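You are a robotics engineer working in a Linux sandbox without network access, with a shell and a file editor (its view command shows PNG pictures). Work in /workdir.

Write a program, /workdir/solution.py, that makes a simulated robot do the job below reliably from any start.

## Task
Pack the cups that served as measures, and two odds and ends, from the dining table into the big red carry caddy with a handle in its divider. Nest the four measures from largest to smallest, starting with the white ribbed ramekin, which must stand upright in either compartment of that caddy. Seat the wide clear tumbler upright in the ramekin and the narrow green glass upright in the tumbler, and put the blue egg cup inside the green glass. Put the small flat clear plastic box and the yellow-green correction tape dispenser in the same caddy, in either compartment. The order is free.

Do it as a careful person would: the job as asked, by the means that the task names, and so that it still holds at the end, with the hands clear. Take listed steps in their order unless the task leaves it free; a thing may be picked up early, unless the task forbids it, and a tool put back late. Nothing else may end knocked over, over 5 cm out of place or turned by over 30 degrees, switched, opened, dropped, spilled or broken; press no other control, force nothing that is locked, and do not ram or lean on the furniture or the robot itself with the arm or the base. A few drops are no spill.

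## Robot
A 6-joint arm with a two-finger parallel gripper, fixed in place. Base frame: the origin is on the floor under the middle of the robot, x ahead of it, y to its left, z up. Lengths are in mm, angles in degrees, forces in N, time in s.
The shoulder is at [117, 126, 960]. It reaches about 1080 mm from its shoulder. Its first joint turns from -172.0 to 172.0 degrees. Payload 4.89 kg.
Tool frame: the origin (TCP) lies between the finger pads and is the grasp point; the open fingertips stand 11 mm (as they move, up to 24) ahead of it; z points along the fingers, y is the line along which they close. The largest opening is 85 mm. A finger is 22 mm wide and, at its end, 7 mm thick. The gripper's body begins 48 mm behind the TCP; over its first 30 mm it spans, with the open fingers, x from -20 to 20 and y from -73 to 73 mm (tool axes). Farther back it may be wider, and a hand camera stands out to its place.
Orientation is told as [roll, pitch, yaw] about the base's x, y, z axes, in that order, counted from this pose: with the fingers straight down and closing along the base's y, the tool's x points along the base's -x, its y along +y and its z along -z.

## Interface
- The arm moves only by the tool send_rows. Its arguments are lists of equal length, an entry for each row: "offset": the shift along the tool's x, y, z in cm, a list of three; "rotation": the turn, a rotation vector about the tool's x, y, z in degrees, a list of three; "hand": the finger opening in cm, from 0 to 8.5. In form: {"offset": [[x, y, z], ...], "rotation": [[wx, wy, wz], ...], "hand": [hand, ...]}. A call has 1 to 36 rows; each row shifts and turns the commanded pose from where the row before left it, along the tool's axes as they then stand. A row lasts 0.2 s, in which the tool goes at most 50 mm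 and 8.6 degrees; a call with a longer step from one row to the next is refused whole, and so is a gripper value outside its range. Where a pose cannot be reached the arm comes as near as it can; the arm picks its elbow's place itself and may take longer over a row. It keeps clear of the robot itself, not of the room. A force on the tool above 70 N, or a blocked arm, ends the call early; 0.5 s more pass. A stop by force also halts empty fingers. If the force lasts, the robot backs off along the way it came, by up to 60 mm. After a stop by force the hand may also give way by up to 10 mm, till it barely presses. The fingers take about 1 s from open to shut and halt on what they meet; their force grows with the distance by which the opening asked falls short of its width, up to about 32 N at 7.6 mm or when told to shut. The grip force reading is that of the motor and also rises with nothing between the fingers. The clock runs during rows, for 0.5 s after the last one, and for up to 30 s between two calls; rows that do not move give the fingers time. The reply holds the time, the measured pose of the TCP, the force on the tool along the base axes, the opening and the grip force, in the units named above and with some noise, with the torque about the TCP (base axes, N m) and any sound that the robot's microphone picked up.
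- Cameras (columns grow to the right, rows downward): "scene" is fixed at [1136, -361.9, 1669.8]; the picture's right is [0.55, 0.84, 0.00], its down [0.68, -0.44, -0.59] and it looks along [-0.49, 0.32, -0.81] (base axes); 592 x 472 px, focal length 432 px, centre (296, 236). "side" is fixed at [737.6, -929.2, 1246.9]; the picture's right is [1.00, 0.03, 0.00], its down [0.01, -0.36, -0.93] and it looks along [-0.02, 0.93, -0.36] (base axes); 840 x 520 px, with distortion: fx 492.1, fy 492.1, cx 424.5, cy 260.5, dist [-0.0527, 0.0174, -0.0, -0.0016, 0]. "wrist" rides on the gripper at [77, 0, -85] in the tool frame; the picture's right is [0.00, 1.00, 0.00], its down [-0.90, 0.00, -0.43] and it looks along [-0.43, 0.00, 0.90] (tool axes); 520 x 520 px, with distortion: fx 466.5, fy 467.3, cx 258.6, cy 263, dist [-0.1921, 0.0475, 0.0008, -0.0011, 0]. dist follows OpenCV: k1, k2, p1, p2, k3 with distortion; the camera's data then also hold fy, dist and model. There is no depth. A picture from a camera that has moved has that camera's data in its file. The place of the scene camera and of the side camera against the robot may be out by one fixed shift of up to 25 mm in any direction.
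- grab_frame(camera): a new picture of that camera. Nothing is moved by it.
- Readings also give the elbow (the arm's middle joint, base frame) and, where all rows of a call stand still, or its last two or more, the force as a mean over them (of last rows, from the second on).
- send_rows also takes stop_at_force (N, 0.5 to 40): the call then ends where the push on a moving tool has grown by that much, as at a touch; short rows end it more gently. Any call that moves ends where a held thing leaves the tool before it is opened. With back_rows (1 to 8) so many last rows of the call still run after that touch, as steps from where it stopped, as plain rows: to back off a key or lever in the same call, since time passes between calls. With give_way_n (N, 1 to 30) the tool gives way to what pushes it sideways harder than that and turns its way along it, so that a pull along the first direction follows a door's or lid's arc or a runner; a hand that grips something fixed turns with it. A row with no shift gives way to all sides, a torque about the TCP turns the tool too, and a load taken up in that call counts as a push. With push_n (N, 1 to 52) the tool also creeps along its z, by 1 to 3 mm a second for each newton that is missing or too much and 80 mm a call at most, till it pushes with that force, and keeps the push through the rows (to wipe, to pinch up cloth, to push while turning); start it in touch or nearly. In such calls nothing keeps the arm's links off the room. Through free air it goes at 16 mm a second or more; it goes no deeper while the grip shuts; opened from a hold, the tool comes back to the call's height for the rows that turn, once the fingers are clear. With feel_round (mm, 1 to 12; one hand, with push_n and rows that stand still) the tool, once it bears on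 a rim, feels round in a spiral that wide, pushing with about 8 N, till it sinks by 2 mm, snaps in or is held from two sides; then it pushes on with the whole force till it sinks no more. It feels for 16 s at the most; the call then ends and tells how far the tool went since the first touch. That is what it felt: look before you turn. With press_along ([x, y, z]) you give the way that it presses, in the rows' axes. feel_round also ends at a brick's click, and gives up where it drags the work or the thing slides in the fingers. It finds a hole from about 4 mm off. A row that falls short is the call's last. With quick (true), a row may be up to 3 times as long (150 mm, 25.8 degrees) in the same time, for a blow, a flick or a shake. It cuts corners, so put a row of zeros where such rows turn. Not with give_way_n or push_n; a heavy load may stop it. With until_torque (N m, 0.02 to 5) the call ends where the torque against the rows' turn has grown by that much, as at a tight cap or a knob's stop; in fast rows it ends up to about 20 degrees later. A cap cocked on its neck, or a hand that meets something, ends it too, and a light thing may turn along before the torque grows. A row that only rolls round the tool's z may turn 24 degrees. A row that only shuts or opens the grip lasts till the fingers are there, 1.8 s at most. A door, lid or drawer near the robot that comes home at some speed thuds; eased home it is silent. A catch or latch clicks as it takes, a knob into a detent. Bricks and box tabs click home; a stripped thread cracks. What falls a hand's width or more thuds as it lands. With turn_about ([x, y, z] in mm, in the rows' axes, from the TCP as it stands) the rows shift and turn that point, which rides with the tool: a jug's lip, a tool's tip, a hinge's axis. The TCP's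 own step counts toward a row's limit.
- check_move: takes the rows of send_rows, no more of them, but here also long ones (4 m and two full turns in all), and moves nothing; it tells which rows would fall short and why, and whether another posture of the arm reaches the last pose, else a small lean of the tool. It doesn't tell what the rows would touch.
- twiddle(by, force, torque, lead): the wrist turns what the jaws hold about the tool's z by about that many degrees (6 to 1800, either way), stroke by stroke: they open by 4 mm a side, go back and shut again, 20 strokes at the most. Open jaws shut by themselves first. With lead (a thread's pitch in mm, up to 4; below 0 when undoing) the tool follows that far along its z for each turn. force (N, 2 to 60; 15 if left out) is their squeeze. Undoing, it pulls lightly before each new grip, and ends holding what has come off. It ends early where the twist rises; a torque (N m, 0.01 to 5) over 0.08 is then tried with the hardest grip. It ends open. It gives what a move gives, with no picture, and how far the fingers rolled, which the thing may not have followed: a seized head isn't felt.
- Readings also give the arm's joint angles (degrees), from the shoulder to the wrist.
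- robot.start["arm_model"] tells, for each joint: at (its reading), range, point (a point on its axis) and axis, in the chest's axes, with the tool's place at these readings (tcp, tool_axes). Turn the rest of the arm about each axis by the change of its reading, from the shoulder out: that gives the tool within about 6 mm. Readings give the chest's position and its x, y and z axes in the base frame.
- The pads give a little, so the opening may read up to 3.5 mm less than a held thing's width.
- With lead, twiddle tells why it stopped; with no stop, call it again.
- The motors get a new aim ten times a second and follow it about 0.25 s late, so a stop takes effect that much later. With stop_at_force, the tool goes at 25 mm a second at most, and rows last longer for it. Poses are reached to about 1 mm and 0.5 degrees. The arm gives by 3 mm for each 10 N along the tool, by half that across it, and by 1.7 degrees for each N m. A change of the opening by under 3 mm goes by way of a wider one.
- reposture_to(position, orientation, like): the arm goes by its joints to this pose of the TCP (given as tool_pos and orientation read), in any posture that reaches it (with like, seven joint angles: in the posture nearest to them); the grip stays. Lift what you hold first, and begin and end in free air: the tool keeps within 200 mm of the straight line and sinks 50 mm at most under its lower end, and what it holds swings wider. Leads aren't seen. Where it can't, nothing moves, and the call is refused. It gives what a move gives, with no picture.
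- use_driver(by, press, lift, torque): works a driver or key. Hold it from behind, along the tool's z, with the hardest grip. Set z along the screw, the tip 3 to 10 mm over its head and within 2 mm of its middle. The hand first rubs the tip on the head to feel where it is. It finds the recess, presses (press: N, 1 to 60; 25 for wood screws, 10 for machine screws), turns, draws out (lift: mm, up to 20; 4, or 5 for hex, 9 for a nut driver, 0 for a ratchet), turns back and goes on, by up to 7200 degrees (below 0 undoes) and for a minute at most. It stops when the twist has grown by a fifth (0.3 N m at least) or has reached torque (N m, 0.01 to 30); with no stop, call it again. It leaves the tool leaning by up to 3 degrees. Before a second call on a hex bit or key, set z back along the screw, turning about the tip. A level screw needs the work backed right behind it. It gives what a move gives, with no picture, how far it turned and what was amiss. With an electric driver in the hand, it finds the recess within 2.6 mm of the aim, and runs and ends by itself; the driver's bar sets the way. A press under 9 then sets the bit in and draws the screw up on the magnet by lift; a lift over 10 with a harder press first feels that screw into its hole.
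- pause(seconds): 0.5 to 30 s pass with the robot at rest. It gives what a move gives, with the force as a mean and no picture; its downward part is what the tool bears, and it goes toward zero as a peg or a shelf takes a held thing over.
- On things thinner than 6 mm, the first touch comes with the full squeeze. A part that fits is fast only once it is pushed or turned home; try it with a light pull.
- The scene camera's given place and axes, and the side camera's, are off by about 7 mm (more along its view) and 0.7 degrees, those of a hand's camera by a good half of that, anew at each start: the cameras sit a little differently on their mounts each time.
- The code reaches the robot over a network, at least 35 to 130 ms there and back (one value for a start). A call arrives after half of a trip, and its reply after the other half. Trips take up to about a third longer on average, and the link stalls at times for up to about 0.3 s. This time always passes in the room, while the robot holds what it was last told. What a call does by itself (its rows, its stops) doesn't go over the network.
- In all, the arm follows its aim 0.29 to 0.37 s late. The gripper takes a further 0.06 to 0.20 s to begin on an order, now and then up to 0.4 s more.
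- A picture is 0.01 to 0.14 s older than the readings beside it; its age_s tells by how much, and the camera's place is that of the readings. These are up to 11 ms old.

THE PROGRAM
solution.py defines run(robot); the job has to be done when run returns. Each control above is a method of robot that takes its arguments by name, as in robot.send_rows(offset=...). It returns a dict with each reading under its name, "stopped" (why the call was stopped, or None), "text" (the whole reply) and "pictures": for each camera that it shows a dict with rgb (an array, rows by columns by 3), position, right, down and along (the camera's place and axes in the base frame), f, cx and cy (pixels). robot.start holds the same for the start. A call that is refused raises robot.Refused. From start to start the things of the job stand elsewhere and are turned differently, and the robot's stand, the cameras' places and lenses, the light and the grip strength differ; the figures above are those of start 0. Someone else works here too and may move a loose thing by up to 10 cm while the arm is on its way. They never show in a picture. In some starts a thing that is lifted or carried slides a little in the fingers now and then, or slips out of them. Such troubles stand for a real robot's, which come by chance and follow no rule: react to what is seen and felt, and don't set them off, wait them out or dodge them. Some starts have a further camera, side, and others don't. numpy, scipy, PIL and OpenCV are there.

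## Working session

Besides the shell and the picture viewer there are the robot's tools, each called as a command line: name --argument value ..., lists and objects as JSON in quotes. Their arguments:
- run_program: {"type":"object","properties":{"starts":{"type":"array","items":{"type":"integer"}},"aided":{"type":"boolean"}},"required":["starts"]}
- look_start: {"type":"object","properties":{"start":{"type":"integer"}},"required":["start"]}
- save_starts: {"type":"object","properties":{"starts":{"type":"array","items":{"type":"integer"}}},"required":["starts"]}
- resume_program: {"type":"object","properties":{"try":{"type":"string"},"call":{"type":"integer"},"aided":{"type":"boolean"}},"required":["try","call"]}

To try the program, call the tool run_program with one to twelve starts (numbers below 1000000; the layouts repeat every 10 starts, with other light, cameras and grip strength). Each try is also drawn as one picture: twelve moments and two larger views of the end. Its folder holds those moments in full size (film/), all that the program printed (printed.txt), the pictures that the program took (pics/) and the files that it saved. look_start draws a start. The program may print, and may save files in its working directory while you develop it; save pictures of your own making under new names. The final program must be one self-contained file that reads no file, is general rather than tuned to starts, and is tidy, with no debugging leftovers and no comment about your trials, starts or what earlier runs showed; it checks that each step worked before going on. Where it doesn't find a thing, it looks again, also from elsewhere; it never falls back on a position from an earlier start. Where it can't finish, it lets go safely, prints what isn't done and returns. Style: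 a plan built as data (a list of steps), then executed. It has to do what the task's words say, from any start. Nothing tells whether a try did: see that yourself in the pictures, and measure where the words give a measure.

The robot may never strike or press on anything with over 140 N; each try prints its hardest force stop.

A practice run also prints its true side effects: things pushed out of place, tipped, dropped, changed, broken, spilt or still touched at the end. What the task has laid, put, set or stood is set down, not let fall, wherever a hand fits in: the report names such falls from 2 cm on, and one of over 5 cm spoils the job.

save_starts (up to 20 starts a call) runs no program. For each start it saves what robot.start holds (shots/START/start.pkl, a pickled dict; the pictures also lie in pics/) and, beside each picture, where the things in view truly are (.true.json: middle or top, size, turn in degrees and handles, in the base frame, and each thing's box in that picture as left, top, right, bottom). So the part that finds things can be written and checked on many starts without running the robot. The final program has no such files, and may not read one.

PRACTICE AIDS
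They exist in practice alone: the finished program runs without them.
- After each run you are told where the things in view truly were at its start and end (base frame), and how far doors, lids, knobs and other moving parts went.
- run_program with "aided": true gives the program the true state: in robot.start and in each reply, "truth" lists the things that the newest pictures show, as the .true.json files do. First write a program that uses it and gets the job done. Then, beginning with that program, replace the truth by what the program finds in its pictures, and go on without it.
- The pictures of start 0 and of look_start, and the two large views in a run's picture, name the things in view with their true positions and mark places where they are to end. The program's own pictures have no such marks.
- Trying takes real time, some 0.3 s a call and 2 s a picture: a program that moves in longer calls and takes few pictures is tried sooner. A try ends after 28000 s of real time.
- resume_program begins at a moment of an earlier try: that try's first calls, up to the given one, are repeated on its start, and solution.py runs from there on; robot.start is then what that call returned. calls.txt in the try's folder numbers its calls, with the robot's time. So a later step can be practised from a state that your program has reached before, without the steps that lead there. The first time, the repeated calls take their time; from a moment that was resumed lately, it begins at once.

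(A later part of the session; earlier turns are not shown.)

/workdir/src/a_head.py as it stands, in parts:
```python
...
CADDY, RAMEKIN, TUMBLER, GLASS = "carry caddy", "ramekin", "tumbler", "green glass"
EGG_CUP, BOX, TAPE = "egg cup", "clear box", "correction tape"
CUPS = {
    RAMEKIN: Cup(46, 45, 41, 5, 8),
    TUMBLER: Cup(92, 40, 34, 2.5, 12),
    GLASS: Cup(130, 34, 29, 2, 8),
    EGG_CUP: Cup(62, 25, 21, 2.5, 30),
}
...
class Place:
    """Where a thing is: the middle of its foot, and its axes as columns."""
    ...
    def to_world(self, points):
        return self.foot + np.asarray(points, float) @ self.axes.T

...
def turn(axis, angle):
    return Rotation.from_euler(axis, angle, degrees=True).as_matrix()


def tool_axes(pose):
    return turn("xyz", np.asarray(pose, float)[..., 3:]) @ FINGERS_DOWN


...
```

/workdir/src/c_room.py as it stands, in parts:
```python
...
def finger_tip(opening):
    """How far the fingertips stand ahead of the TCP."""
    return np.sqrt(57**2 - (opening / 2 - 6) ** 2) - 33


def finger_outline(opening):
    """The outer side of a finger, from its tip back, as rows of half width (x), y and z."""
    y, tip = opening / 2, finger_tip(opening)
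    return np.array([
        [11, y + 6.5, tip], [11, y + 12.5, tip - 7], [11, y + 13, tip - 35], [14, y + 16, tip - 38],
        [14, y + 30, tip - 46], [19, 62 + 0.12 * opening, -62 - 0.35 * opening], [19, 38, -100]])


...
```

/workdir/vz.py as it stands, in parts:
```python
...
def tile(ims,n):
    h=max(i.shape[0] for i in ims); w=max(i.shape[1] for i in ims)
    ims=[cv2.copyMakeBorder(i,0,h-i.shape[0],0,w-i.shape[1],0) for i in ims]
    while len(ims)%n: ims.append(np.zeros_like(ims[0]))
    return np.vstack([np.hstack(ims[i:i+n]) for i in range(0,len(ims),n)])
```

```bash
cd /workdir; cat lib0.py; ls runs; ls v | head -80; python3 -c "
import pickle
L=pickle.load(open('runs/009_start1/log.pkl','rb'))
print([l[0] for l in L])
print({k:(v if k!='rgb' else v.shape) for k,v in L[1][1].items()})
print({k:(v if k!='rgb' else v.shape) for k,v in L[0][1].items()})
for t in L[0][3]: print(t)
"
```

```text
import numpy as np, pickle
from scipy.spatial.transform import Rotation as Rot
R0=np.diag([-1.,1.,-1.])
def rot_of(o): return Rot.from_euler('xyz',o,degrees=True).as_matrix()@R0
def down(yaw,tilt=0,roll=0):
    return Rot.from_euler('z',yaw,degrees=True).as_matrix()@R0@Rot.from_euler('y',tilt,degrees=True).as_matrix()@Rot.from_euler('x',roll,degrees=True).as_matrix()
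class Arm:
    def __init__(s,robot):
        s.r=robot; s.last=robot.start; s.hand=robot.start['gripper_width']/10; s.log=[]
        s.p,s.R=s.pose(); s.k=Kin(robot.start)
    def pose(s): return np.array(s.last['tool_pos'],float),rot_of(s.last['orientation'])
    def go(s,p,R=None,hand=None,step=45,hold=0,**kw):
        p0,Ra=s.p,s.R
        R=Ra if R is None else R
        p=np.array(p,float)
        if hand is not None: s.hand=hand/10
        q,m=s.k.ik(p,R)
        if m<3: print('UNREACHABLE',p,m); return
        rv=Rot.from_matrix(Ra.T@R).as_rotvec()
        n=max(1,int(np.ceil(max(np.linalg.norm(p-p0)/step,np.degrees(np.linalg.norm(rv))/8))))
        off=[];ro=[];Rc=Ra
        for i in range(n):
            off.append((Rc.T@(p-p0)/n/10).tolist()); ro.append(np.degrees(rv/n).tolist()); Rc=Rc@Rot.from_rotvec(rv/n).as_matrix()
        off+=[[0,0,0]]*hold; ro+=[[0,0,0]]*hold
        for i in range(0,len(off),36):
            s.last=s.r.send_rows(offset=off[i:i+36],rotation=ro[i:i+36],hand=[min(8.5,s.hand)]*len(off[i:i+36]),**kw)
            if s.last['stopped']: break
        s.p,s.R=p,R
        if s.last['stopped'] or np.linalg.norm(s.pose()[0]-p)>4: s.p,s.R=s.pose()
        l=s.last
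        print('go',np.round(p,1),'->',l['tool_pos'],l['orientation'],'F',l['wrist_force'],'w',l['gripper_width'],l['finger_force'],'t',l['time_s'],l['stopped'])
        return s.last
    def shot(s,cam,tag):
        r=s.r.grab_frame(camera=cam)
        s.log.append((tag,cam,r['pictures'][cam],{k:v for k,v in s.last.items() if k!='pictures'}))
        return r
    def save(s,name='log.pkl'): pickle.dump(s.log,open(name,'wb'))
class Kin:
    def __init__(s,start):
        m=start['arm_model']; P=np.array(m['point']); A=np.array(m['axis']); q=np.radians(m['at'])
        s.o=np.array(start['chest position']); s.b=P[0]; s.range=np.array(m['range'])
        n=A[1]; z=np.array([0,0,1.]); tcp=np.array(m['tcp'])
        flat=lambda v:v-n*(v@n)
        s.a2=np.linalg.norm(flat(P[3]-P[1])); s.a3=np.linalg.norm(flat(P[4]-P[3]))
        W=P[5]+A[5]*((P[6]-P[5])@A[5])
        s.d4=(W-s.b)@n; s.d5=np.linalg.norm(flat(W-P[4])); s.d6=np.linalg.norm(tcp-W)
    def ik(s,p,R):
        W=np.array(p,float)-s.o-s.b-R[:,2]*s.d6
        r=np.hypot(W[0],W[1]); q1=np.arctan2(W[1],W[0])-np.arcsin(s.d4/r)
        f=np.array([np.cos(q1),np.sin(q1),0]); n=np.array([-f[1],f[0],0])
        a=np.cross(R[:,2],n); a/=np.linalg.norm(a)
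        V=W-a*s.d5; x,z=V@f,V[2]; D=np.hypot(x,z)
        c=np.clip((D*D-s.a2**2-s.a3**2)/(2*s.a2*s.a3),-1,1); q3=np.arccos(c)
        q2=np.arctan2(x,z)-np.arctan2(s.a3*np.sin(q3),s.a2+s.a3*c)
        q4=q2+q3+np.arctan2(a[2],a@f)
        q5=np.arccos(R[:,2]@n)
        q6=np.arctan2(R[:,1]@a,-R[:,0]@a)
        return np.degrees([q1,q2,q3,q4,q5,q6]),s.a2+s.a3-D

def look_pose(target,yaw,tilt,dist,up=0):
    R=down(yaw,tilt)
    d=Rot.from_euler('y',-25.5-up,degrees=True).apply([0,0,1.])
    return np.array(target)-R@(np.array([77,0,-85.])+d*dist),R
002_start0
003_start0
004_start11
005_start0
006_start0
007_start6
008_start0
009_start1
009_start2
009_start21
009_start23
009_start25
009_start3
009_start4
009_start5
009_start6
009_start7
009_start8
009_start9
a.png
b.png
scene0.png
scene1.png
wrist0.png
wrist1.png
['start', 'survey0', 'survey1', 'survey2', 'survey3', 'survey4', 'survey5', 'pre', 'ramekin look', 'ramekin hover', 'ramekin grip', 'ramekin lift', 'ramekin above', 'ramekin low', 'ramekin touch', 'ramekin done', 'pre', 'tumbler look', 'tumbler hover', 'tumbler grip', 'tumbler lift', 'tumbler above', 'tumbler low', 'tumbler touch', 'tumbler done', 'pre', 'green glass look', 'green glass hover', 'green glass grip', 'green glass lift', 'green glass above', 'green glass low', 'green glass touch', 'green glass done', 'pre', 'egg cup look', 'egg cup hover', 'egg cup grip', 'egg cup lift', 'egg cup above', 'egg cup low', 'egg cup touch', 'egg cup done', 'pre', 'clear box look', 'clear box hover', 'clear box grip', 'clear box lift', 'clear box above', 'clear box low', 'clear box touch', 'clear box done', 'pre', 'correction tape look', 'correction tape hover', 'correction tape grip', 'correction tape lift', 'correction tape trouble', 'correction tape trouble', 'pre', 'correction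 tape look', 'correction tape hover', 'correction tape grip', 'correction tape lift', 'correction tape above', 'correction tape low', 'correction tape touch', 'correction tape done']
{'position': array([ 487. ,  113.1, 1328.5]), 'right': array([4.860e-02, 9.988e-01, 6.000e-04]), 'down': array([ 0.9361, -0.0458,  0.3487]), 'along': array([ 0.3484, -0.0165, -0.9372]), 'f': 466.5, 'cx': 258.6, 'cy': 263.0, 'fy': 467.3, 'dist': array([-0.1921,  0.0475,  0.0008, -0.0011,  0.    ]), 'model': 'radial', 'age_s': 0.031, 'rgb': (520, 520, 3)}
{'position': array([1012.6, -551.1, 1642.5]), 'right': array([0.8561, 0.5168, 0.    ]), 'down': array([ 0.3731, -0.618 , -0.692 ]), 'along': array([-0.3576,  0.5924, -0.7219]), 'f': 452.8, 'cx': 296.0, 'cy': 236.0, 'age_s': 0.092, 'rgb': (472, 592, 3)}
{'name': 'ramekin', 'centre': [621.0, -130.0, 795.0], 'size': [90.0, 88.0, 46.0], 'yaw': 179.0, 'tilt': 2, 'foot_top_z': [769.0, 820.0]}
{'name': 'carry caddy', 'centre': [741.0, 100.0, 876.0], 'size': [360.0, 260.0, 210.0], 'yaw': 0.0, 'tilt': 0, 'foot_top_z': [770.0, 981.0], 'handles': [[741.0, 100.0, 969.0]]}
{'name': 'tumbler', 'centre': [760.0, -150.0, 816.0], 'size': [80.0, 78.0, 92.0], 'yaw': 180.0, 'tilt': 0, 'foot_top_z': [770.0, 862.0]}
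{'name': 'water glass', 'centre': [922.0, -257.0, 835.0], 'size': [68.0, 66.0, 130.0], 'yaw': 138.0, 'tilt': 0, 'foot_top_z': [770.0, 900.0]}
{'name': 'egg cup', 'centre': [650.0, -270.0, 801.0], 'size': [50.0, 50.0, 62.0], 'yaw': 180.0, 'tilt': 0, 'foot_top_z': [770.0, 832.0]}
{'name': 'clear clip box', 'centre': [635.0, -388.0, 781.0], 'size': [70.0, 45.0, 22.0], 'yaw': -175.0, 'tilt': 0, 'foot_top_z': [770.0, 792.0]}
{'name': 'correction tape', 'centre': [831.0, -253.0, 792.0], 'size': [85.0, 30.0, 45.0], 'yaw': -78.0, 'tilt': 0, 'foot_top_z': [770.0, 815.0]}
```

View /workdir/start0/pics/000_scene.png

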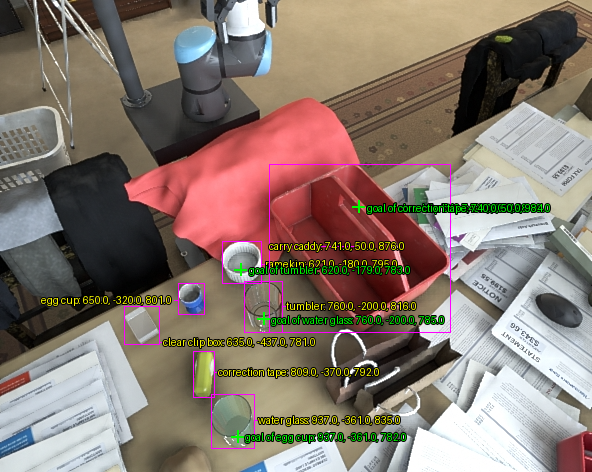

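```bash
cd /workdir; cat > dev.py <<'EOF'
import pickle,glob,cv2,numpy as np
from vz import *
RUNS={0:'runs/008_start0',**{s:f'runs/009_start{s}' for s in (1,2,3,4,5,6,7,8,9,21,23,25)}}
def load(s): return pickle.load(open(RUNS[s]+'/log.pkl','rb'))
def bgr(p): return np.ascontiguousarray(p['rgb'][:,:,::-1])
EOF
python3 -c "
from dev import *
L=load(1); cv2.imwrite('v/a.png',tile([bgr(l[1]) for l in L[1:7]],3))
L=load(3); cv2.imwrite('v/b.png',tile([bgr(l[1]) for l in L[1:7]],3))
"
```

```text
(no output)
```

View /workdir/v/a.png

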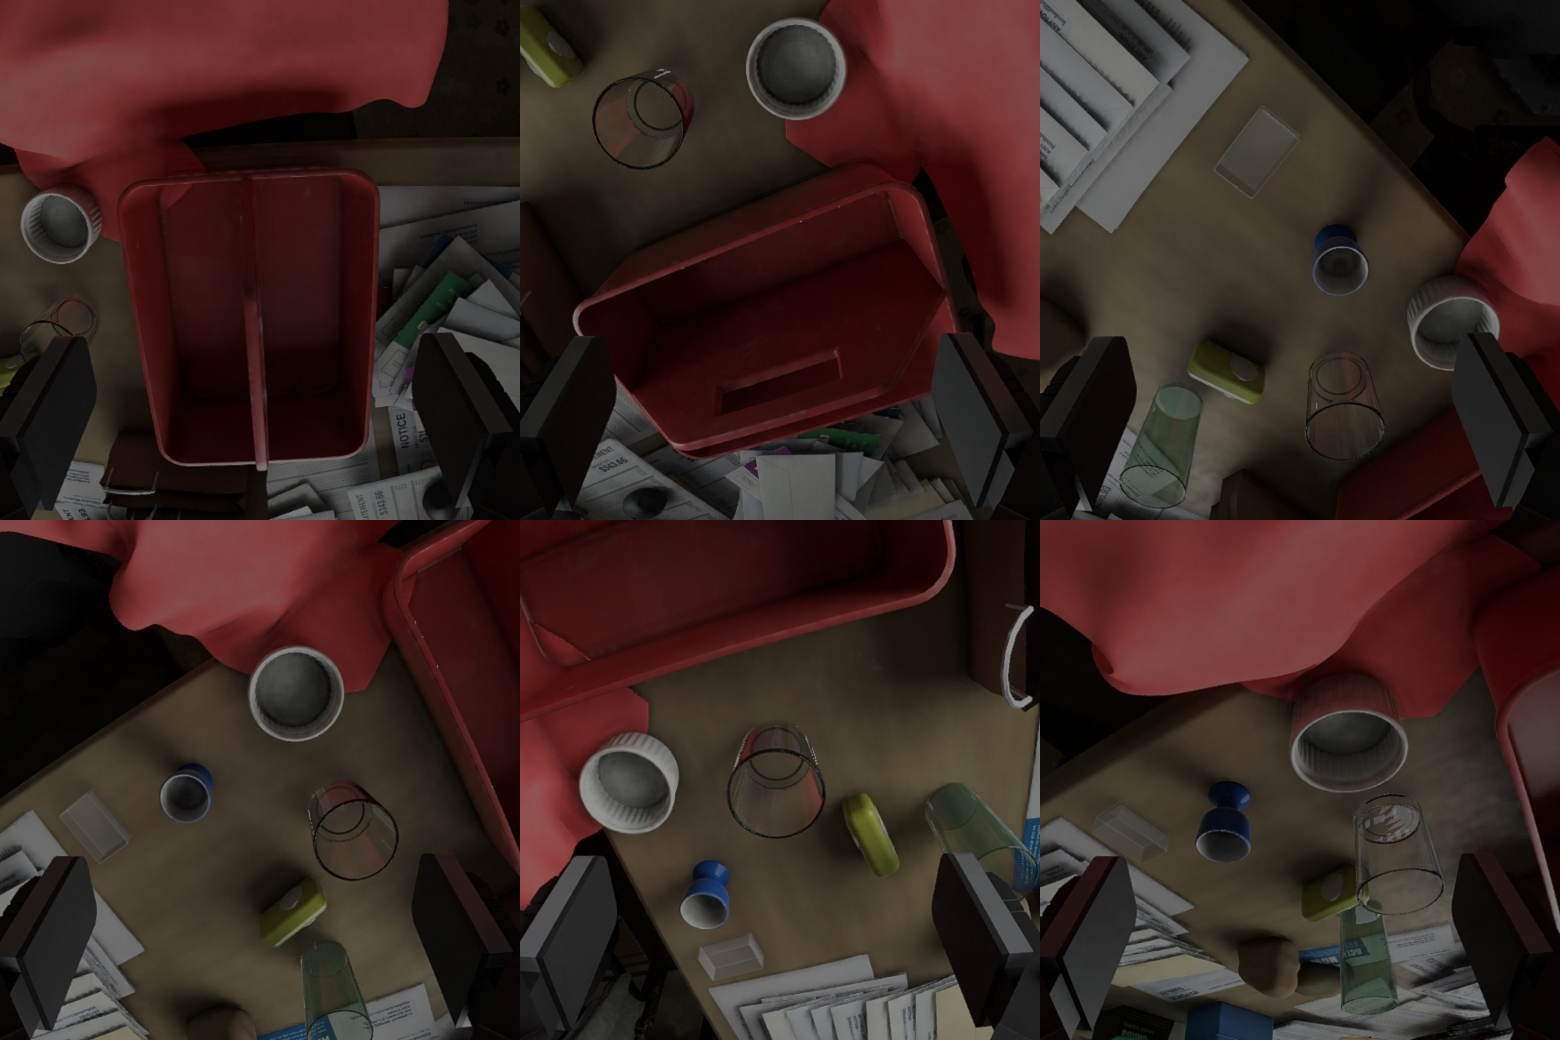

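View /workdir/v/b.png

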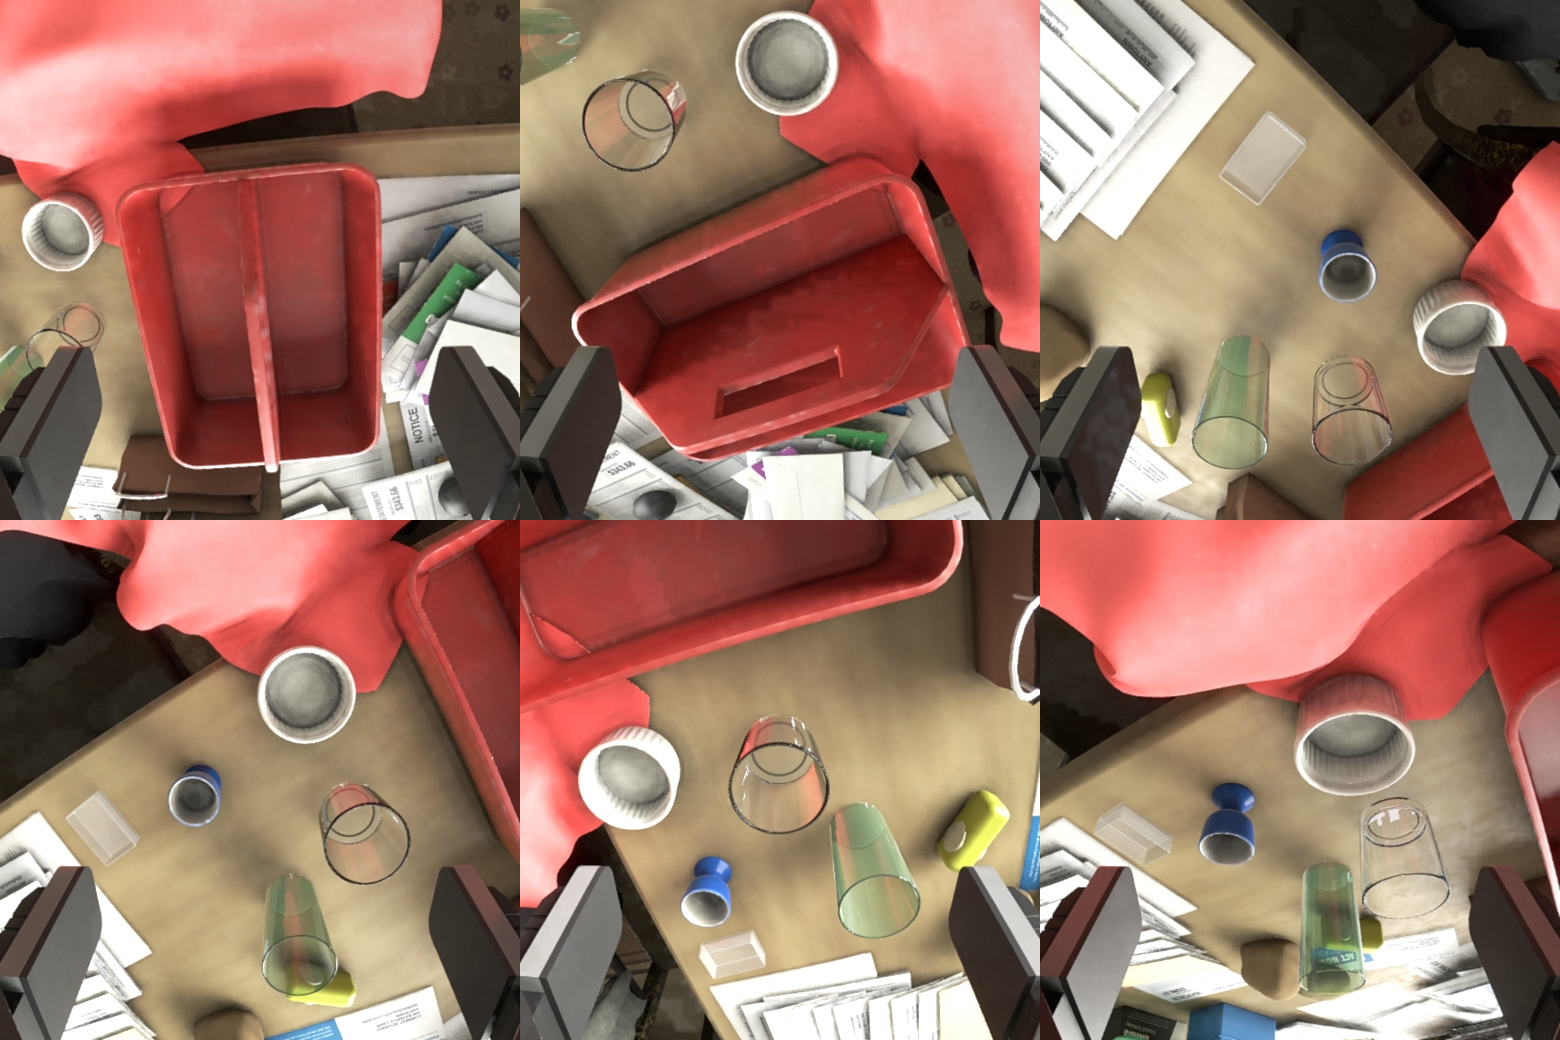

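```bash
cd /workdir; python3 -c "
from dev import *
L=load(4); D={}
for l in L: D[l[0]]=l
for f,ns in (('a',('ramekin','tumbler','green glass')),('b',('egg cup','clear box','correction tape'))):
  cv2.imwrite(f'v/{f}.png',tile([cv2.resize(bgr(D[n+' '+t][1]),(390,390),interpolation=cv2.INTER_AREA) for n in ns for t in ('look','hover','lift','above','done')],5))
"
```

```text
(no output)
```

View /workdir/v/a.png

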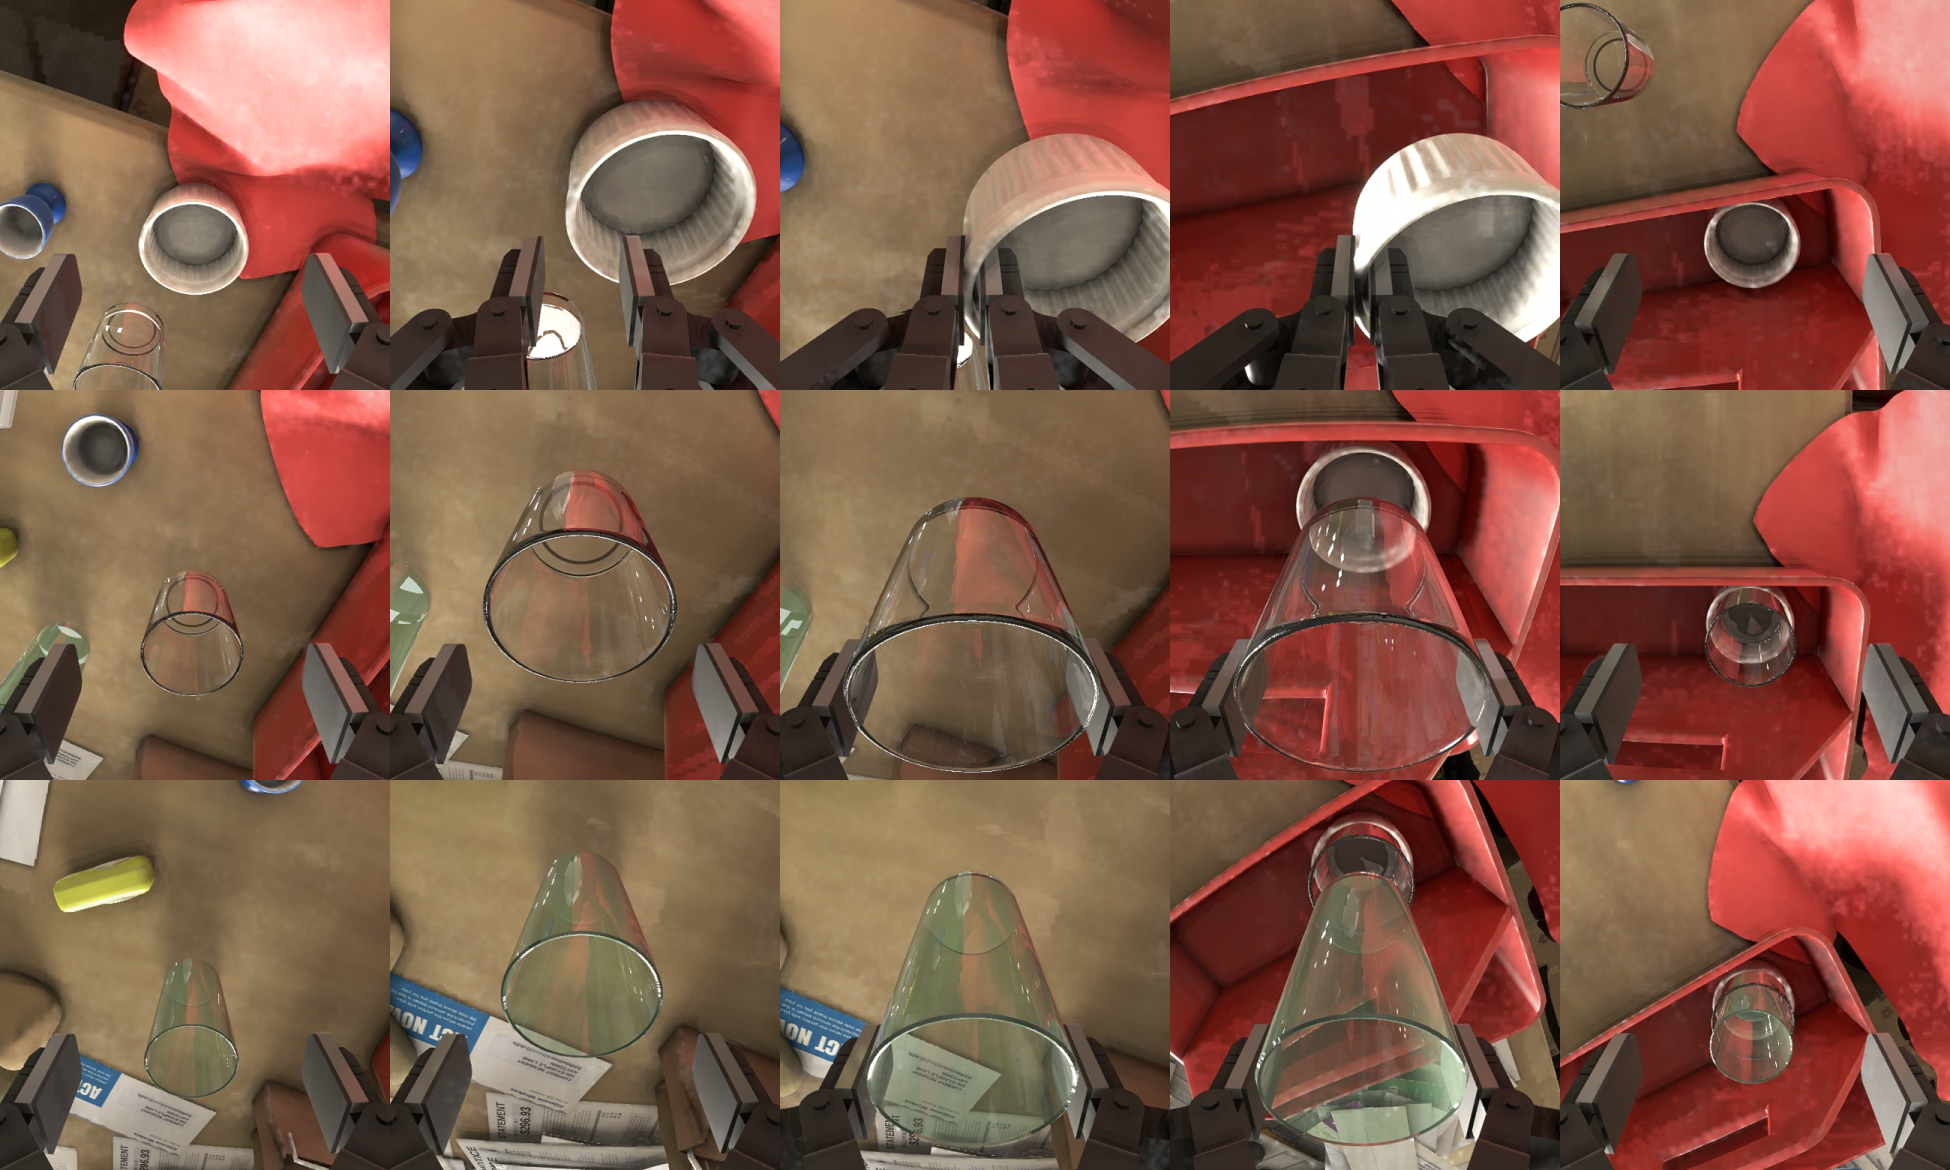

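View /workdir/v/b.png

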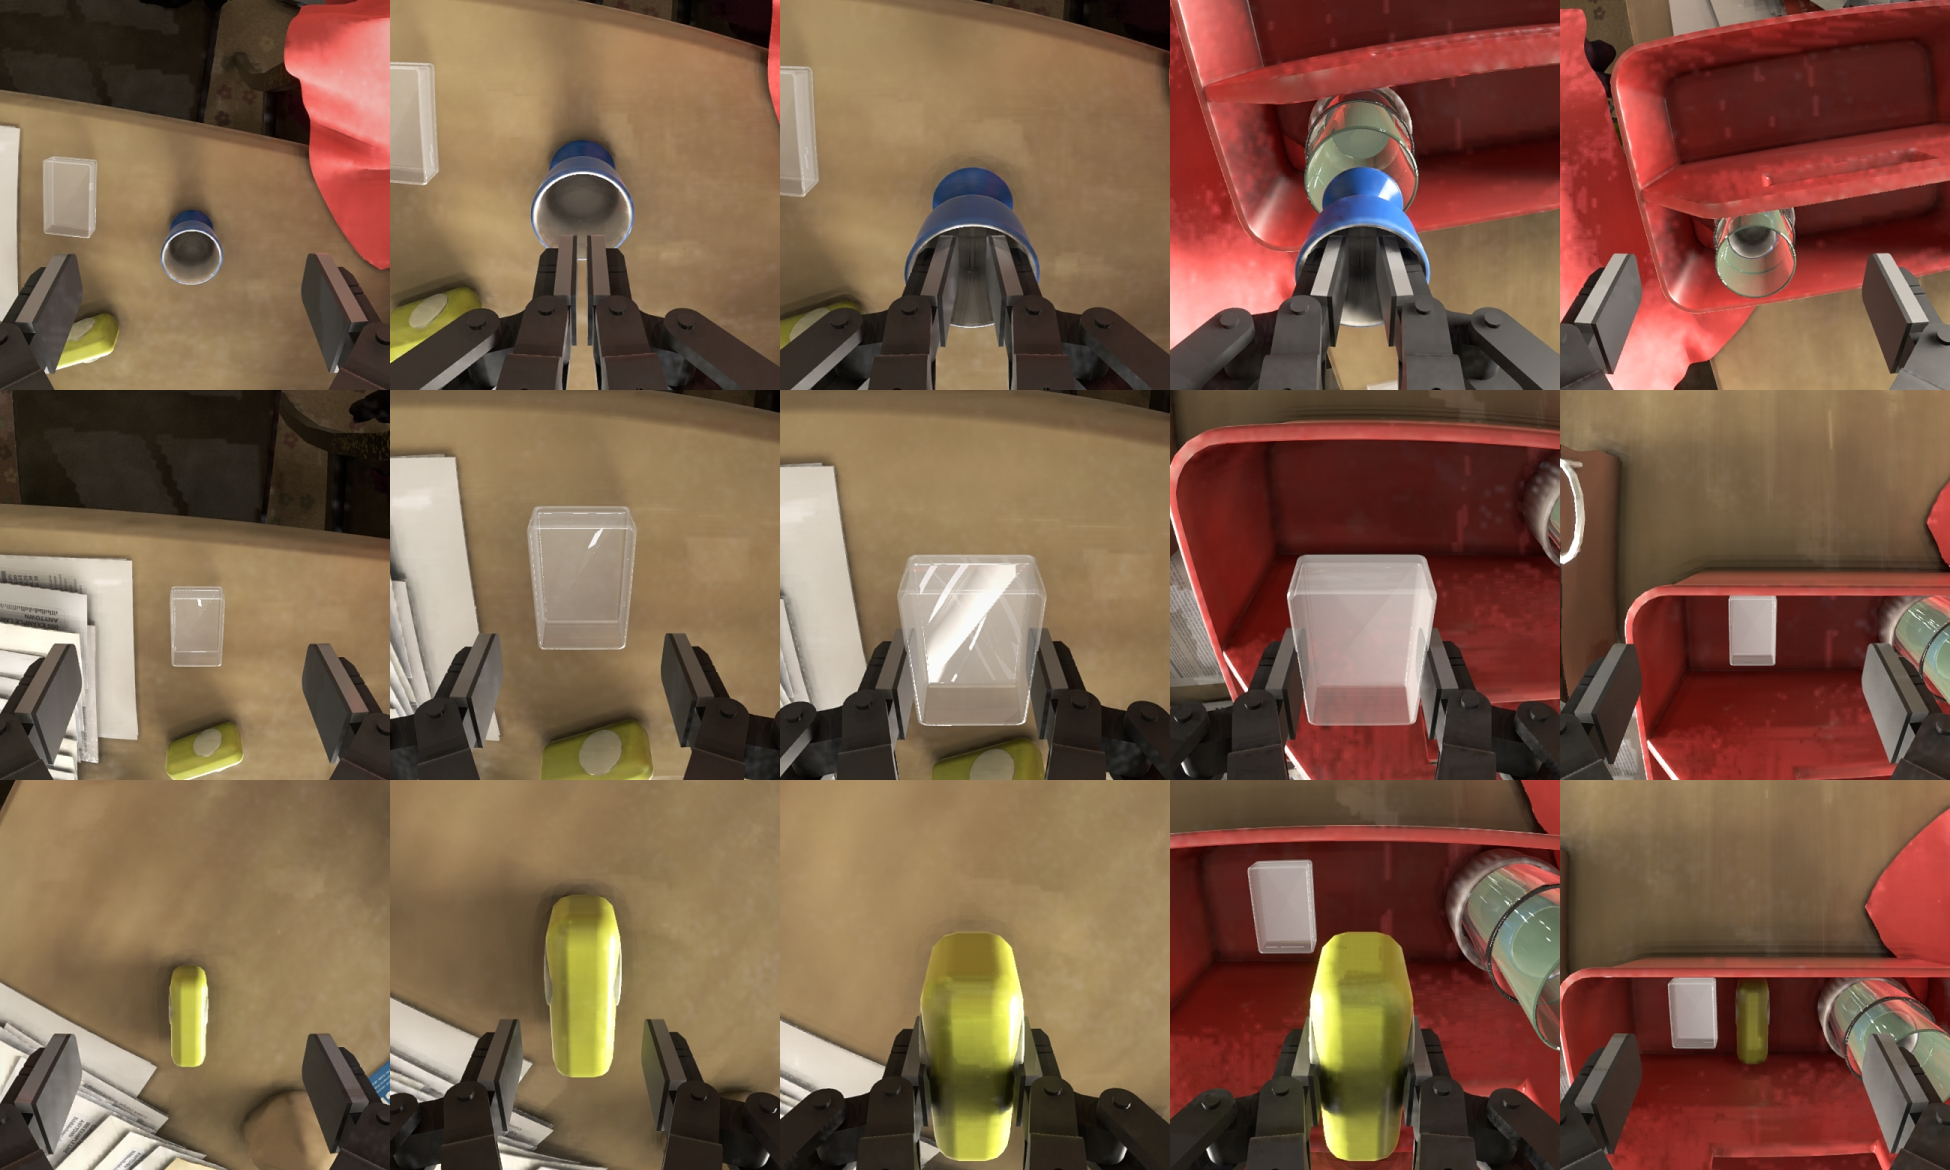

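```bash
cd /workdir; cat > t_cal.py <<'EOF'
import sys,time
from dev import *
from itertools import combinations
from scipy.optimize import least_squares
from scipy.spatial.transform import Rotation
def unit(v): return v/np.linalg.norm(v,axis=-1,keepdims=True)
def feats(p):
    g=cv2.cvtColor(p['rgb'],cv2.COLOR_RGB2GRAY).astype(np.float32); g=np.clip(g*255/np.percentile(g,99),0,255).astype(np.uint8)
    m=np.full(g.shape,255,np.uint8); m[320:,:110]=0; m[320:,400:]=0
    k,d=cv2.SIFT_create(1500,contrastThreshold=0.02,enable_precise_upscale=True).detectAndCompute(g,m)
    px=np.array([q.pt for q in k]); u=cv2.undistortPointsIter(px[:,None],K(p),np.array(p['dist']),None,None,(3,20,1e-6))[:,0]
    return unit(np.c_[u,np.ones(len(u))]),d
def calib(P,verbose=True):
    F=[feats(p) for p in P]; I=[];J=[];A=[];B=[]
    for i,j in combinations(range(len(P)),2):
        for m,n in cv2.BFMatcher().knnMatch(F[i][1],F[j][1],k=2):
            if m.distance<0.75*n.distance: I.append(i);J.append(j);A.append(F[i][0][m.queryIdx]);B.append(F[j][0][m.trainIdx])
    I,J,A,B=map(np.array,(I,J,A,B)); R=np.array([Rc(p).T for p in P]); C=np.array([p['position'] for p in P])
    def miss(x):
        Q=R@Rotation.from_rotvec(x[3:],degrees=True).as_matrix(); c=C+R@x[:3]
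        a=np.einsum('nij,nj->ni',Q[I],A); b=np.einsum('nij,nj->ni',Q[J],B); n=np.cross(a,b); base=c[J]-c[I]
        s=np.linalg.norm(n,axis=1); da=(np.cross(base,b)*n).sum(1)/s**2
        return (base*n).sum(1)/s/np.maximum(np.abs(da),100)*466, da, c[I]+a*da[:,None],s
    x=np.zeros(6); prior=np.array([3,3,3,.4,.4,.4])
    for gate,sc in ((20,4),(4,1),(1.5,.5)):
        e,d,X,s=miss(x); ok=(np.abs(e)<gate)&(d>150)&(d<900)&(s>0.1)
        r=least_squares(lambda x:np.r_[miss(x)[0][ok],0.5*x/prior],x,loss='soft_l1',f_scale=sc); x=r.x
    e,d,X,s=miss(x); sd=np.sqrt(np.diag(np.linalg.inv(r.jac.T@r.jac)))*0.5
    h,ed=np.histogram(X[ok,2],np.arange(700,850,2))
    if verbose: print(len(I),ok.sum(),'rms',np.sqrt((e[ok]**2).mean()).round(2),'x',x.round(2),'sd',sd.round(2),'mode',ed[h.argmax()]+1)
    return x
if __name__=='__main__':
  out={}
  for s in RUNS:
    L=load(s); t=time.time(); print(s)
    calib([l[1] for l in L[1:7]])
    out[s]=calib([l[1] for l in L if l[0].startswith('survey') or l[0].endswith('look') or l[0].endswith('done')])
  pickle.dump(out,open('cal_all.pkl','wb'))
EOF
time python3 t_cal.py
```

```text
0
366 26 rms 0.76 x [-8.98 -2.85  7.34  0.36  1.06 -0.97] sd [0.74 1.58 1.13 0.17 0.09 0.09] mode 759
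3407 213 rms 0.74 x [-0.05  0.34 -0.35  0.27  0.31  0.67] sd [0.29 0.27 0.48 0.04 0.04 0.03] mode 775
1
336 39 rms 0.75 x [ 1.81 -0.44 -0.07 -0.3   0.09  0.35] sd [0.83 1.22 1.23 0.12 0.09 0.07] mode 775
3411 240 rms 0.72 x [1.73 1.95 1.39 0.09 0.08 0.46] sd [0.23 0.31 0.52 0.04 0.03 0.02] mode 773
2
485 45 rms 0.73 x [ 1.36  0.63 -8.12 -0.06  0.43 -0.18] sd [0.38 0.8  1.02 0.08 0.04 0.08] mode 771
4941 301 rms 0.71 x [ 1.95  0.15 -5.56 -0.13  0.38  0.03] sd [0.2  0.23 0.38 0.02 0.03 0.02] mode 773
3
367 40 rms 0.71 x [ 1.63  2.82  4.75  0.11 -0.39  0.31] sd [0.64 0.99 1.21 0.09 0.07 0.06] mode 777
3236 241 rms 0.73 x [-2.02  1.33  2.91  0.05  0.   -0.02] sd [0.22 0.32 0.62 0.03 0.03 0.03] mode 775
4
407 45 rms 0.67 x [ 0.17 -1.19 -6.48  0.15  0.26 -0.1 ] sd [0.56 1.   0.98 0.1  0.06 0.06] mode 777
3279 243 rms 0.74 x [-0.26  0.21 -9.92  0.19  0.36  0.08] sd [0.24 0.34 0.63 0.03 0.03 0.02] mode 773
5
429 35 rms 0.65 x [-2.77  4.34  5.58  0.14  0.57 -0.03] sd [0.95 1.72 1.42 0.17 0.09 0.06] mode 775
2347 186 rms 0.7 x [-1.59  1.1   1.98 -0.2   0.5   0.04] sd [0.2  0.3  0.52 0.03 0.03 0.03] mode 771
6
384 40 rms 0.84 x [-0.96  1.76 -3.17  0.1   0.17  0.29] sd [0.61 1.11 1.17 0.09 0.07 0.07] mode 771
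3044 278 rms 0.76 x [ 2.31 -2.15  1.76 -0.18 -0.17  0.39] sd [0.28 0.27 0.46 0.03 0.03 0.02] mode 771
7
451 42 rms 0.87 x [-12.19   1.89  -3.45   0.27   1.65  -0.97] sd [1.51 1.31 1.37 0.1  0.15 0.21] mode 773
2768 285 rms 0.69 x [ 1.28 -2.98 -0.17 -0.28  0.37  0.62] sd [0.23 0.25 0.44 0.03 0.03 0.02] mode 771
8
426 45 rms 0.82 x [-3.55 -1.71 -9.7  -0.01  0.31 -0.27] sd [0.41 0.88 0.92 0.09 0.05 0.05] mode 769
3091 247 rms 0.73 x [ 0.07 -2.23 -6.77 -0.21  0.   -0.26] sd [0.28 0.32 0.52 0.03 0.03 0.03] mode 769
9
384 64 rms 0.68 x [ 1.02 -0.73  1.11 -0.01 -0.33  0.35] sd [0.6  0.88 0.7  0.09 0.07 0.05] mode 773
3429 251 rms 0.74 x [-0.25 -3.09  2.12 -0.19 -0.21  0.36] sd [0.22 0.26 0.47 0.03 0.03 0.02] mode 773
21
404 48 rms 0.59 x [ 2.26  0.15  5.72  0.05 -0.36 -0.33] sd [0.74 0.96 1.02 0.09 0.08 0.08] mode 771
3042 213 rms 0.76 x [-1.83 -0.9   3.95 -0.14  0.06 -0.08] sd [0.24 0.29 0.54 0.04 0.03 0.03] mode 769
23
476 40 rms 0.78 x [-1.53 -5.24 -8.61 -0.38  0.73 -0.14] sd [0.37 0.94 1.26 0.08 0.05 0.06] mode 769
3816 238 rms 0.71 x [ 2.09  0.26 -6.57 -0.15  0.36  0.23] sd [0.19 0.32 0.57 0.03 0.02 0.03] mode 775
25
493 45 rms 0.68 x [-6.08 -0.36 -5.05  0.34  1.18 -0.88] sd [0.46 0.92 1.04 0.08 0.05 0.09] mode 773
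2513 145 rms 0.71 x [-2.43 -0.14 -4.01  0.25  0.84 -0.11] sd [0.3  0.34 0.58 0.04 0.03 0.04] mode 777
real	0m17.462s
user	0m21.497s
sys	0m1.767s
```

```bash
cd /workdir; cat > src/e_view.py <<'EOF'
# ---------------------------------------------------------------- pictures


def edge_field(image, shown):
    """Strength (0 to 1) and direction of the edges, the direction as a doubled angle."""
    smooth = cv2.GaussianBlur(image, (0, 0), 0.8)
    dx, dy = (cv2.Sobel(smooth, cv2.CV_32F, *order) for order in ((1, 0), (0, 1)))
    tensor = np.dstack([(dx * dx - dy * dy).sum(2), 2 * (dx * dy).sum(2), (dx * dx + dy * dy).sum(2)])
    tensor = cv2.GaussianBlur(tensor, (0, 0), 0.8)
    strength = np.sqrt(tensor[..., 2:]) + 1e-6
    grain = np.percentile(strength[shown], 30) if shown.any() else 1
    return (tensor[..., :2] / (strength * (strength + 3 * grain)) * shown[..., None]).astype(np.float32)


class View:
    """A picture with its camera."""

    def __init__(self, picture, shift=0.0):
        self.position = picture["position"] + shift
        self.axes = np.array([picture["right"], picture["down"], picture["along"]]).T
        self.focal = np.array([picture["f"], picture.get("fy", picture["f"])])
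        self.centre = np.array([picture["cx"], picture["cy"]])
        self.distortion = picture.get("dist", np.zeros(5))
        self.rgb = picture["rgb"].astype(np.float32)
        self.image = np.sqrt(self.rgb + 4)
        self.shown = np.ones(self.rgb.shape[:2], np.uint8)
        self.blurred = {}

    def project(self, points):
        """Pixels of points; those well out of sight land far off the picture."""
        local = (points - self.position) @ self.axes
        depth = np.maximum(local[..., 2], 1)
        x, y = local[..., 0] / depth, local[..., 1] / depth
        k1, k2, p1, p2, k3 = self.distortion
        r2 = np.minimum(x * x + y * y, 1.5)
        radial = 1 + r2 * (k1 + r2 * (k2 + r2 * k3))
        bent = np.stack([x * radial + 2 * p1 * x * y + p2 * (r2 + 2 * x * x),
                         y * radial + 2 * p2 * x * y + p1 * (r2 + 2 * y * y)], axis=-1)
        return np.clip(bent * self.focal + self.centre, -2e4, 2e4).astype(np.float32)

    def cover(self, points):
        """Mask of the pixels that the points' hull covers."""
        mask = np.zeros_like(self.shown)
        cv2.fillConvexPoly(mask, cv2.convexHull(self.project(points).round().astype(np.int32)), 1)
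        return mask

    def hide(self, points, margin=9):
        self.shown &= 1 - cv2.dilate(self.cover(points), np.ones((2 * margin + 1,) * 2, np.uint8))
        self.blurred = {}

    def edges(self, blur):
        """The edge field and the mask of what is shown, blurred by about that many pixels."""
        level = 2 ** int(np.log2(blur)) if blur >= 1 else 0
        if level not in self.blurred:
            if level:
                self.blurred[level] = cv2.GaussianBlur(self.edges(0), (0, 0), level)
            else:
                self.blurred[0] = np.dstack([edge_field(self.image, self.shown > 0), self.shown]).astype(np.float32)
        return self.blurred[level]

    def support(self, points, tangents, blur):
        """For each row of points: how much edge runs along the tangents, and how many are shown."""
        pixels = self.project(points)
        way = unit(self.project(points + tangents) - pixels)
        blur *= self.focal[0] / np.linalg.norm(points[0].mean(axis=0) - self.position)
        found = cv2.remap(self.edges(blur), pixels, None, cv2.INTER_LINEAR)
        match = found[..., 0] * (way[..., 1] ** 2 - way[..., 0] ** 2) - found[..., 1] * 2 * way[..., 0] * way[..., 1]
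        return match.sum(axis=1), found[..., 2].sum(axis=1)
EOF
cat > t_truecal.py <<'EOF'
# camera offset from the true places (development only)
from dev import *
import sys
for f in ('a_head','b_arm','c_room','e_view'): exec(open(f'src/{f}.py').read())
TRUE={'carry caddy':CADDY,'ramekin':RAMEKIN,'tumbler':TUMBLER,'water glass':GLASS,'egg cup':EGG_CUP,'clear clip box':BOX,'correction tape':TAPE}
def tplace(t): return Place(np.array([*t['centre'][:2],t['centre'][2]-t['size'][2]/2]),turn('z',t['yaw']))
def tpose(l): return np.r_[l[2]['tool_pos'],l[2]['orientation']]
def ring(r,z,n=72):
    a=np.arange(n)*2*np.pi/n; return np.c_[r*np.cos(a),r*np.sin(a),0*a+z],np.c_[-np.sin(a),np.cos(a),0*a]
def fingers(l):
    o=l[2]['gripper_width']; f=np.vstack([finger_outline(o)[:3],[[11,o/2,finger_tip(o)],[11,o/2,-30]]]); g=np.vstack([finger_outline(o)[2:6],[[14,o/2,-25],[19,0,-70]]])
    return [Place(tpose(l)[:3],tool_axes(tpose(l))).to_world(np.vstack([p*[x,y,1] for x in (-1,1)])) for p in (f,g) for y in (-1,1)]
if __name__=='__main__':
  out={}
  for s in RUNS:
    L=load(s); obs=[]
    for l in L:
        if not (l[0].startswith('survey') or l[0].split()[-1] in('look','hover')): continue
        v=View(l[1])
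        for f in fingers(l): v.hide(f)
        for t in l[3]:
            n=TRUE.get(t['name'])
            if n in (TUMBLER,GLASS,EGG_CUP) and t['tilt']==0 and t['foot_top_z'][0]<772:
                c=CUPS[n]; R=[ring(c.rim,c.height),ring(c.rim-c.wall,c.height)]; P=tplace(t).foot+np.vstack([r[0] for r in R]); T=np.vstack([r[1] for r in R])
                if v.support(P[None],T[None],0)[1][0]<0.8*len(P): continue
                d=np.zeros(3); ray=unit(P.mean(0)-v.position); B=np.array([unit(np.cross(ray,v.axes[:,0])),unit(np.cross(ray,np.cross(ray,v.axes[:,0]))),ray*3])
                for st in (3,1.5,.7,.3,.15):
                    G=d+np.array(list(product(range(-3,4),range(-3,4),range(-1,2))))@B*st
                    m,k=v.support(P+G[:,None],T[None],st*.6); i=np.argmax(m/np.maximum(k,1)); d=G[i]
                sc=m[i]/k[i]
                if sc>0.35: obs.append((v,tplace(t).foot+[0,0,c.height],d,B,n,l[0],sc))
    def res(x,dist=False):
        r=[]
        for v,X,d,B,n,tag,sc in obs:
            Q=Rotation.from_rotvec(x[3:6],degrees=True).as_matrix()
            true=(X+x[6:].reshape(3,3)[(TUMBLER,GLASS,EGG_CUP).index(n)]-v.position-v.axes@x[:3])@(v.axes@Q)
            e=v.axes@true-(X+d-v.position); r.append(e@unit(B).T)
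        return np.array(r) if dist else np.r_[np.array(r)[:,:2].ravel(),x[6:]*1.0]
    r=least_squares(res,np.zeros(15),loss='soft_l1',f_scale=.5); e=res(r.x,True)
    print(s,len(obs),r.x[:6].round(2),'obj',r.x[6:].round(1),'med',np.median(np.abs(e),0).round(2),'dist bias',[np.median([q[2] for q,o in zip(e,obs) if o[4]==n]).round(1) for n in (TUMBLER,GLASS,EGG_CUP)],'sc',np.median([o[6] for o in obs]).round(2))
    out[s]=r.x[:6]
  pickle.dump(out,open('cal_true.pkl','wb'))
EOF
time python3 t_truecal.py
```

```text
0 16 [ 0.86  0.44 -0.69  0.13  0.22  0.51] obj [-0.4 -0.1 -0.3  0.1 -0.2 -0.  -0.2 -0.5  0.3] med [0.17 0.14 0.79] dist bias [np.float64(-0.2), np.float64(-0.6), np.float64(-14.1)] sc 0.83
1 16 [2.02 2.65 0.88 0.14 0.09 0.44] obj [-0.7 -0.1 -0.6 -0.1 -0.1  0.1 -0.1 -0.1  0.3] med [0.28 0.23 5.17] dist bias [np.float64(-0.4), np.float64(-0.8), np.float64(-8.9)] sc 0.82
2 21 [ 2.98 -0.05 -5.25 -0.12  0.21  0.11] obj [-0.5  0.4 -0.3  0.2  0.4  0.2  0.   0.5  0.2] med [0.24 0.19 3.47] dist bias [np.float64(-0.1), np.float64(0.4), np.float64(-9.4)] sc 0.82
3 20 [-2.1   0.69  6.05  0.07  0.04 -0.03] obj [-0.8  0.1 -0.6  0.  -0.2  0.4 -0.3 -0.2  0.1] med [0.25 0.38 5.48] dist bias [np.float64(-0.8), np.float64(-1.8), np.float64(-12.6)] sc 0.84
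4 17 [ 0.35  0.8  -9.43  0.26  0.27 -0.1 ] obj [-0.3  0.1 -0.4  0.2  0.2 -0.   0.2  0.1  0.3] med [0.38 0.15 2.36] dist bias [np.float64(0.4), np.float64(-2.4), np.float64(-7.9)] sc 0.8
5 19 [-0.74  1.22  1.88 -0.26  0.43 -0.05] obj [-0.3 -0.3 -0.5 -0.2 -0.3  0.5  0.3 -0.4 -0.1] med [0.24 0.24 5.53] dist bias [np.float64(-0.9), np.float64(-1.3), np.float64(-8.6)] sc 0.82
6 18 [ 2.5  -0.77  0.76 -0.12 -0.2   0.32] obj [-0.5  0.2 -0.2  0.2  0.1 -0.1 -0.3  0.3  0.1] med [0.21 0.22 5.06] dist bias [np.float64(-0.7), np.float64(0.5), np.float64(-10.8)] sc 0.84
7 15 [ 1.49 -2.53  0.16 -0.2   0.4   0.62] obj [-0.2 -0.1 -0.7  0.  -0.4  0.3  0.2 -0.3  0.2] med [0.24 0.15 1.5 ] dist bias [np.float64(-0.3), np.float64(-0.7), np.float64(-11.3)] sc 0.84
8 16 [-1.69 -0.54 -7.96 -0.11  0.24 -0.32] obj [-1.  -0.3 -0.5  0.1 -0.1  0.1 -0.6 -0.   0.4] med [0.27 0.39 3.06] dist bias [np.float64(-1.0), np.float64(-2.9), np.float64(-9.5)] sc 0.78
9 16 [-0.24 -3.17  1.87 -0.23 -0.16  0.34] obj [-0.8 -0.1 -0.4  0.1  0.1  0.1 -0.6 -0.1  0.2] med [0.24 0.37 4.6 ] dist bias [np.float64(-0.9), np.float64(-2.2), np.float64(-13.6)] sc 0.84
21 16 [-1.03 -0.14  2.96 -0.15 -0.02 -0.15] obj [-0.5  0.  -0.6  0.1  0.   0.1 -0.1 -0.   0. ] med [0.25 0.19 4.79] dist bias [np.float64(-1.2), np.float64(-0.9), np.float64(-12.7)] sc 0.85
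23 23 [ 2.12  0.69 -5.27  0.03  0.46  0.2 ] obj [-0.6  0.3 -0.5  0.   0.2  0.2 -0.2  0.   0.1] med [0.4 0.3 2.6] dist bias [np.float64(1.8), np.float64(-0.2), np.float64(-6.3)] sc 0.78
25 19 [-0.93 -2.27 -0.16  0.15  0.67 -0.05] obj [-0.4  0.2 -0.5  0.1  0.3  0.1 -0.   0.4  0.1] med [0.32 0.35 4.75] dist bias [np.float64(0.1), np.float64(-0.9), np.float64(-12.0)] sc 0.82
real	0m9.940s
user	0m9.687s
sys	0m0.386s
```

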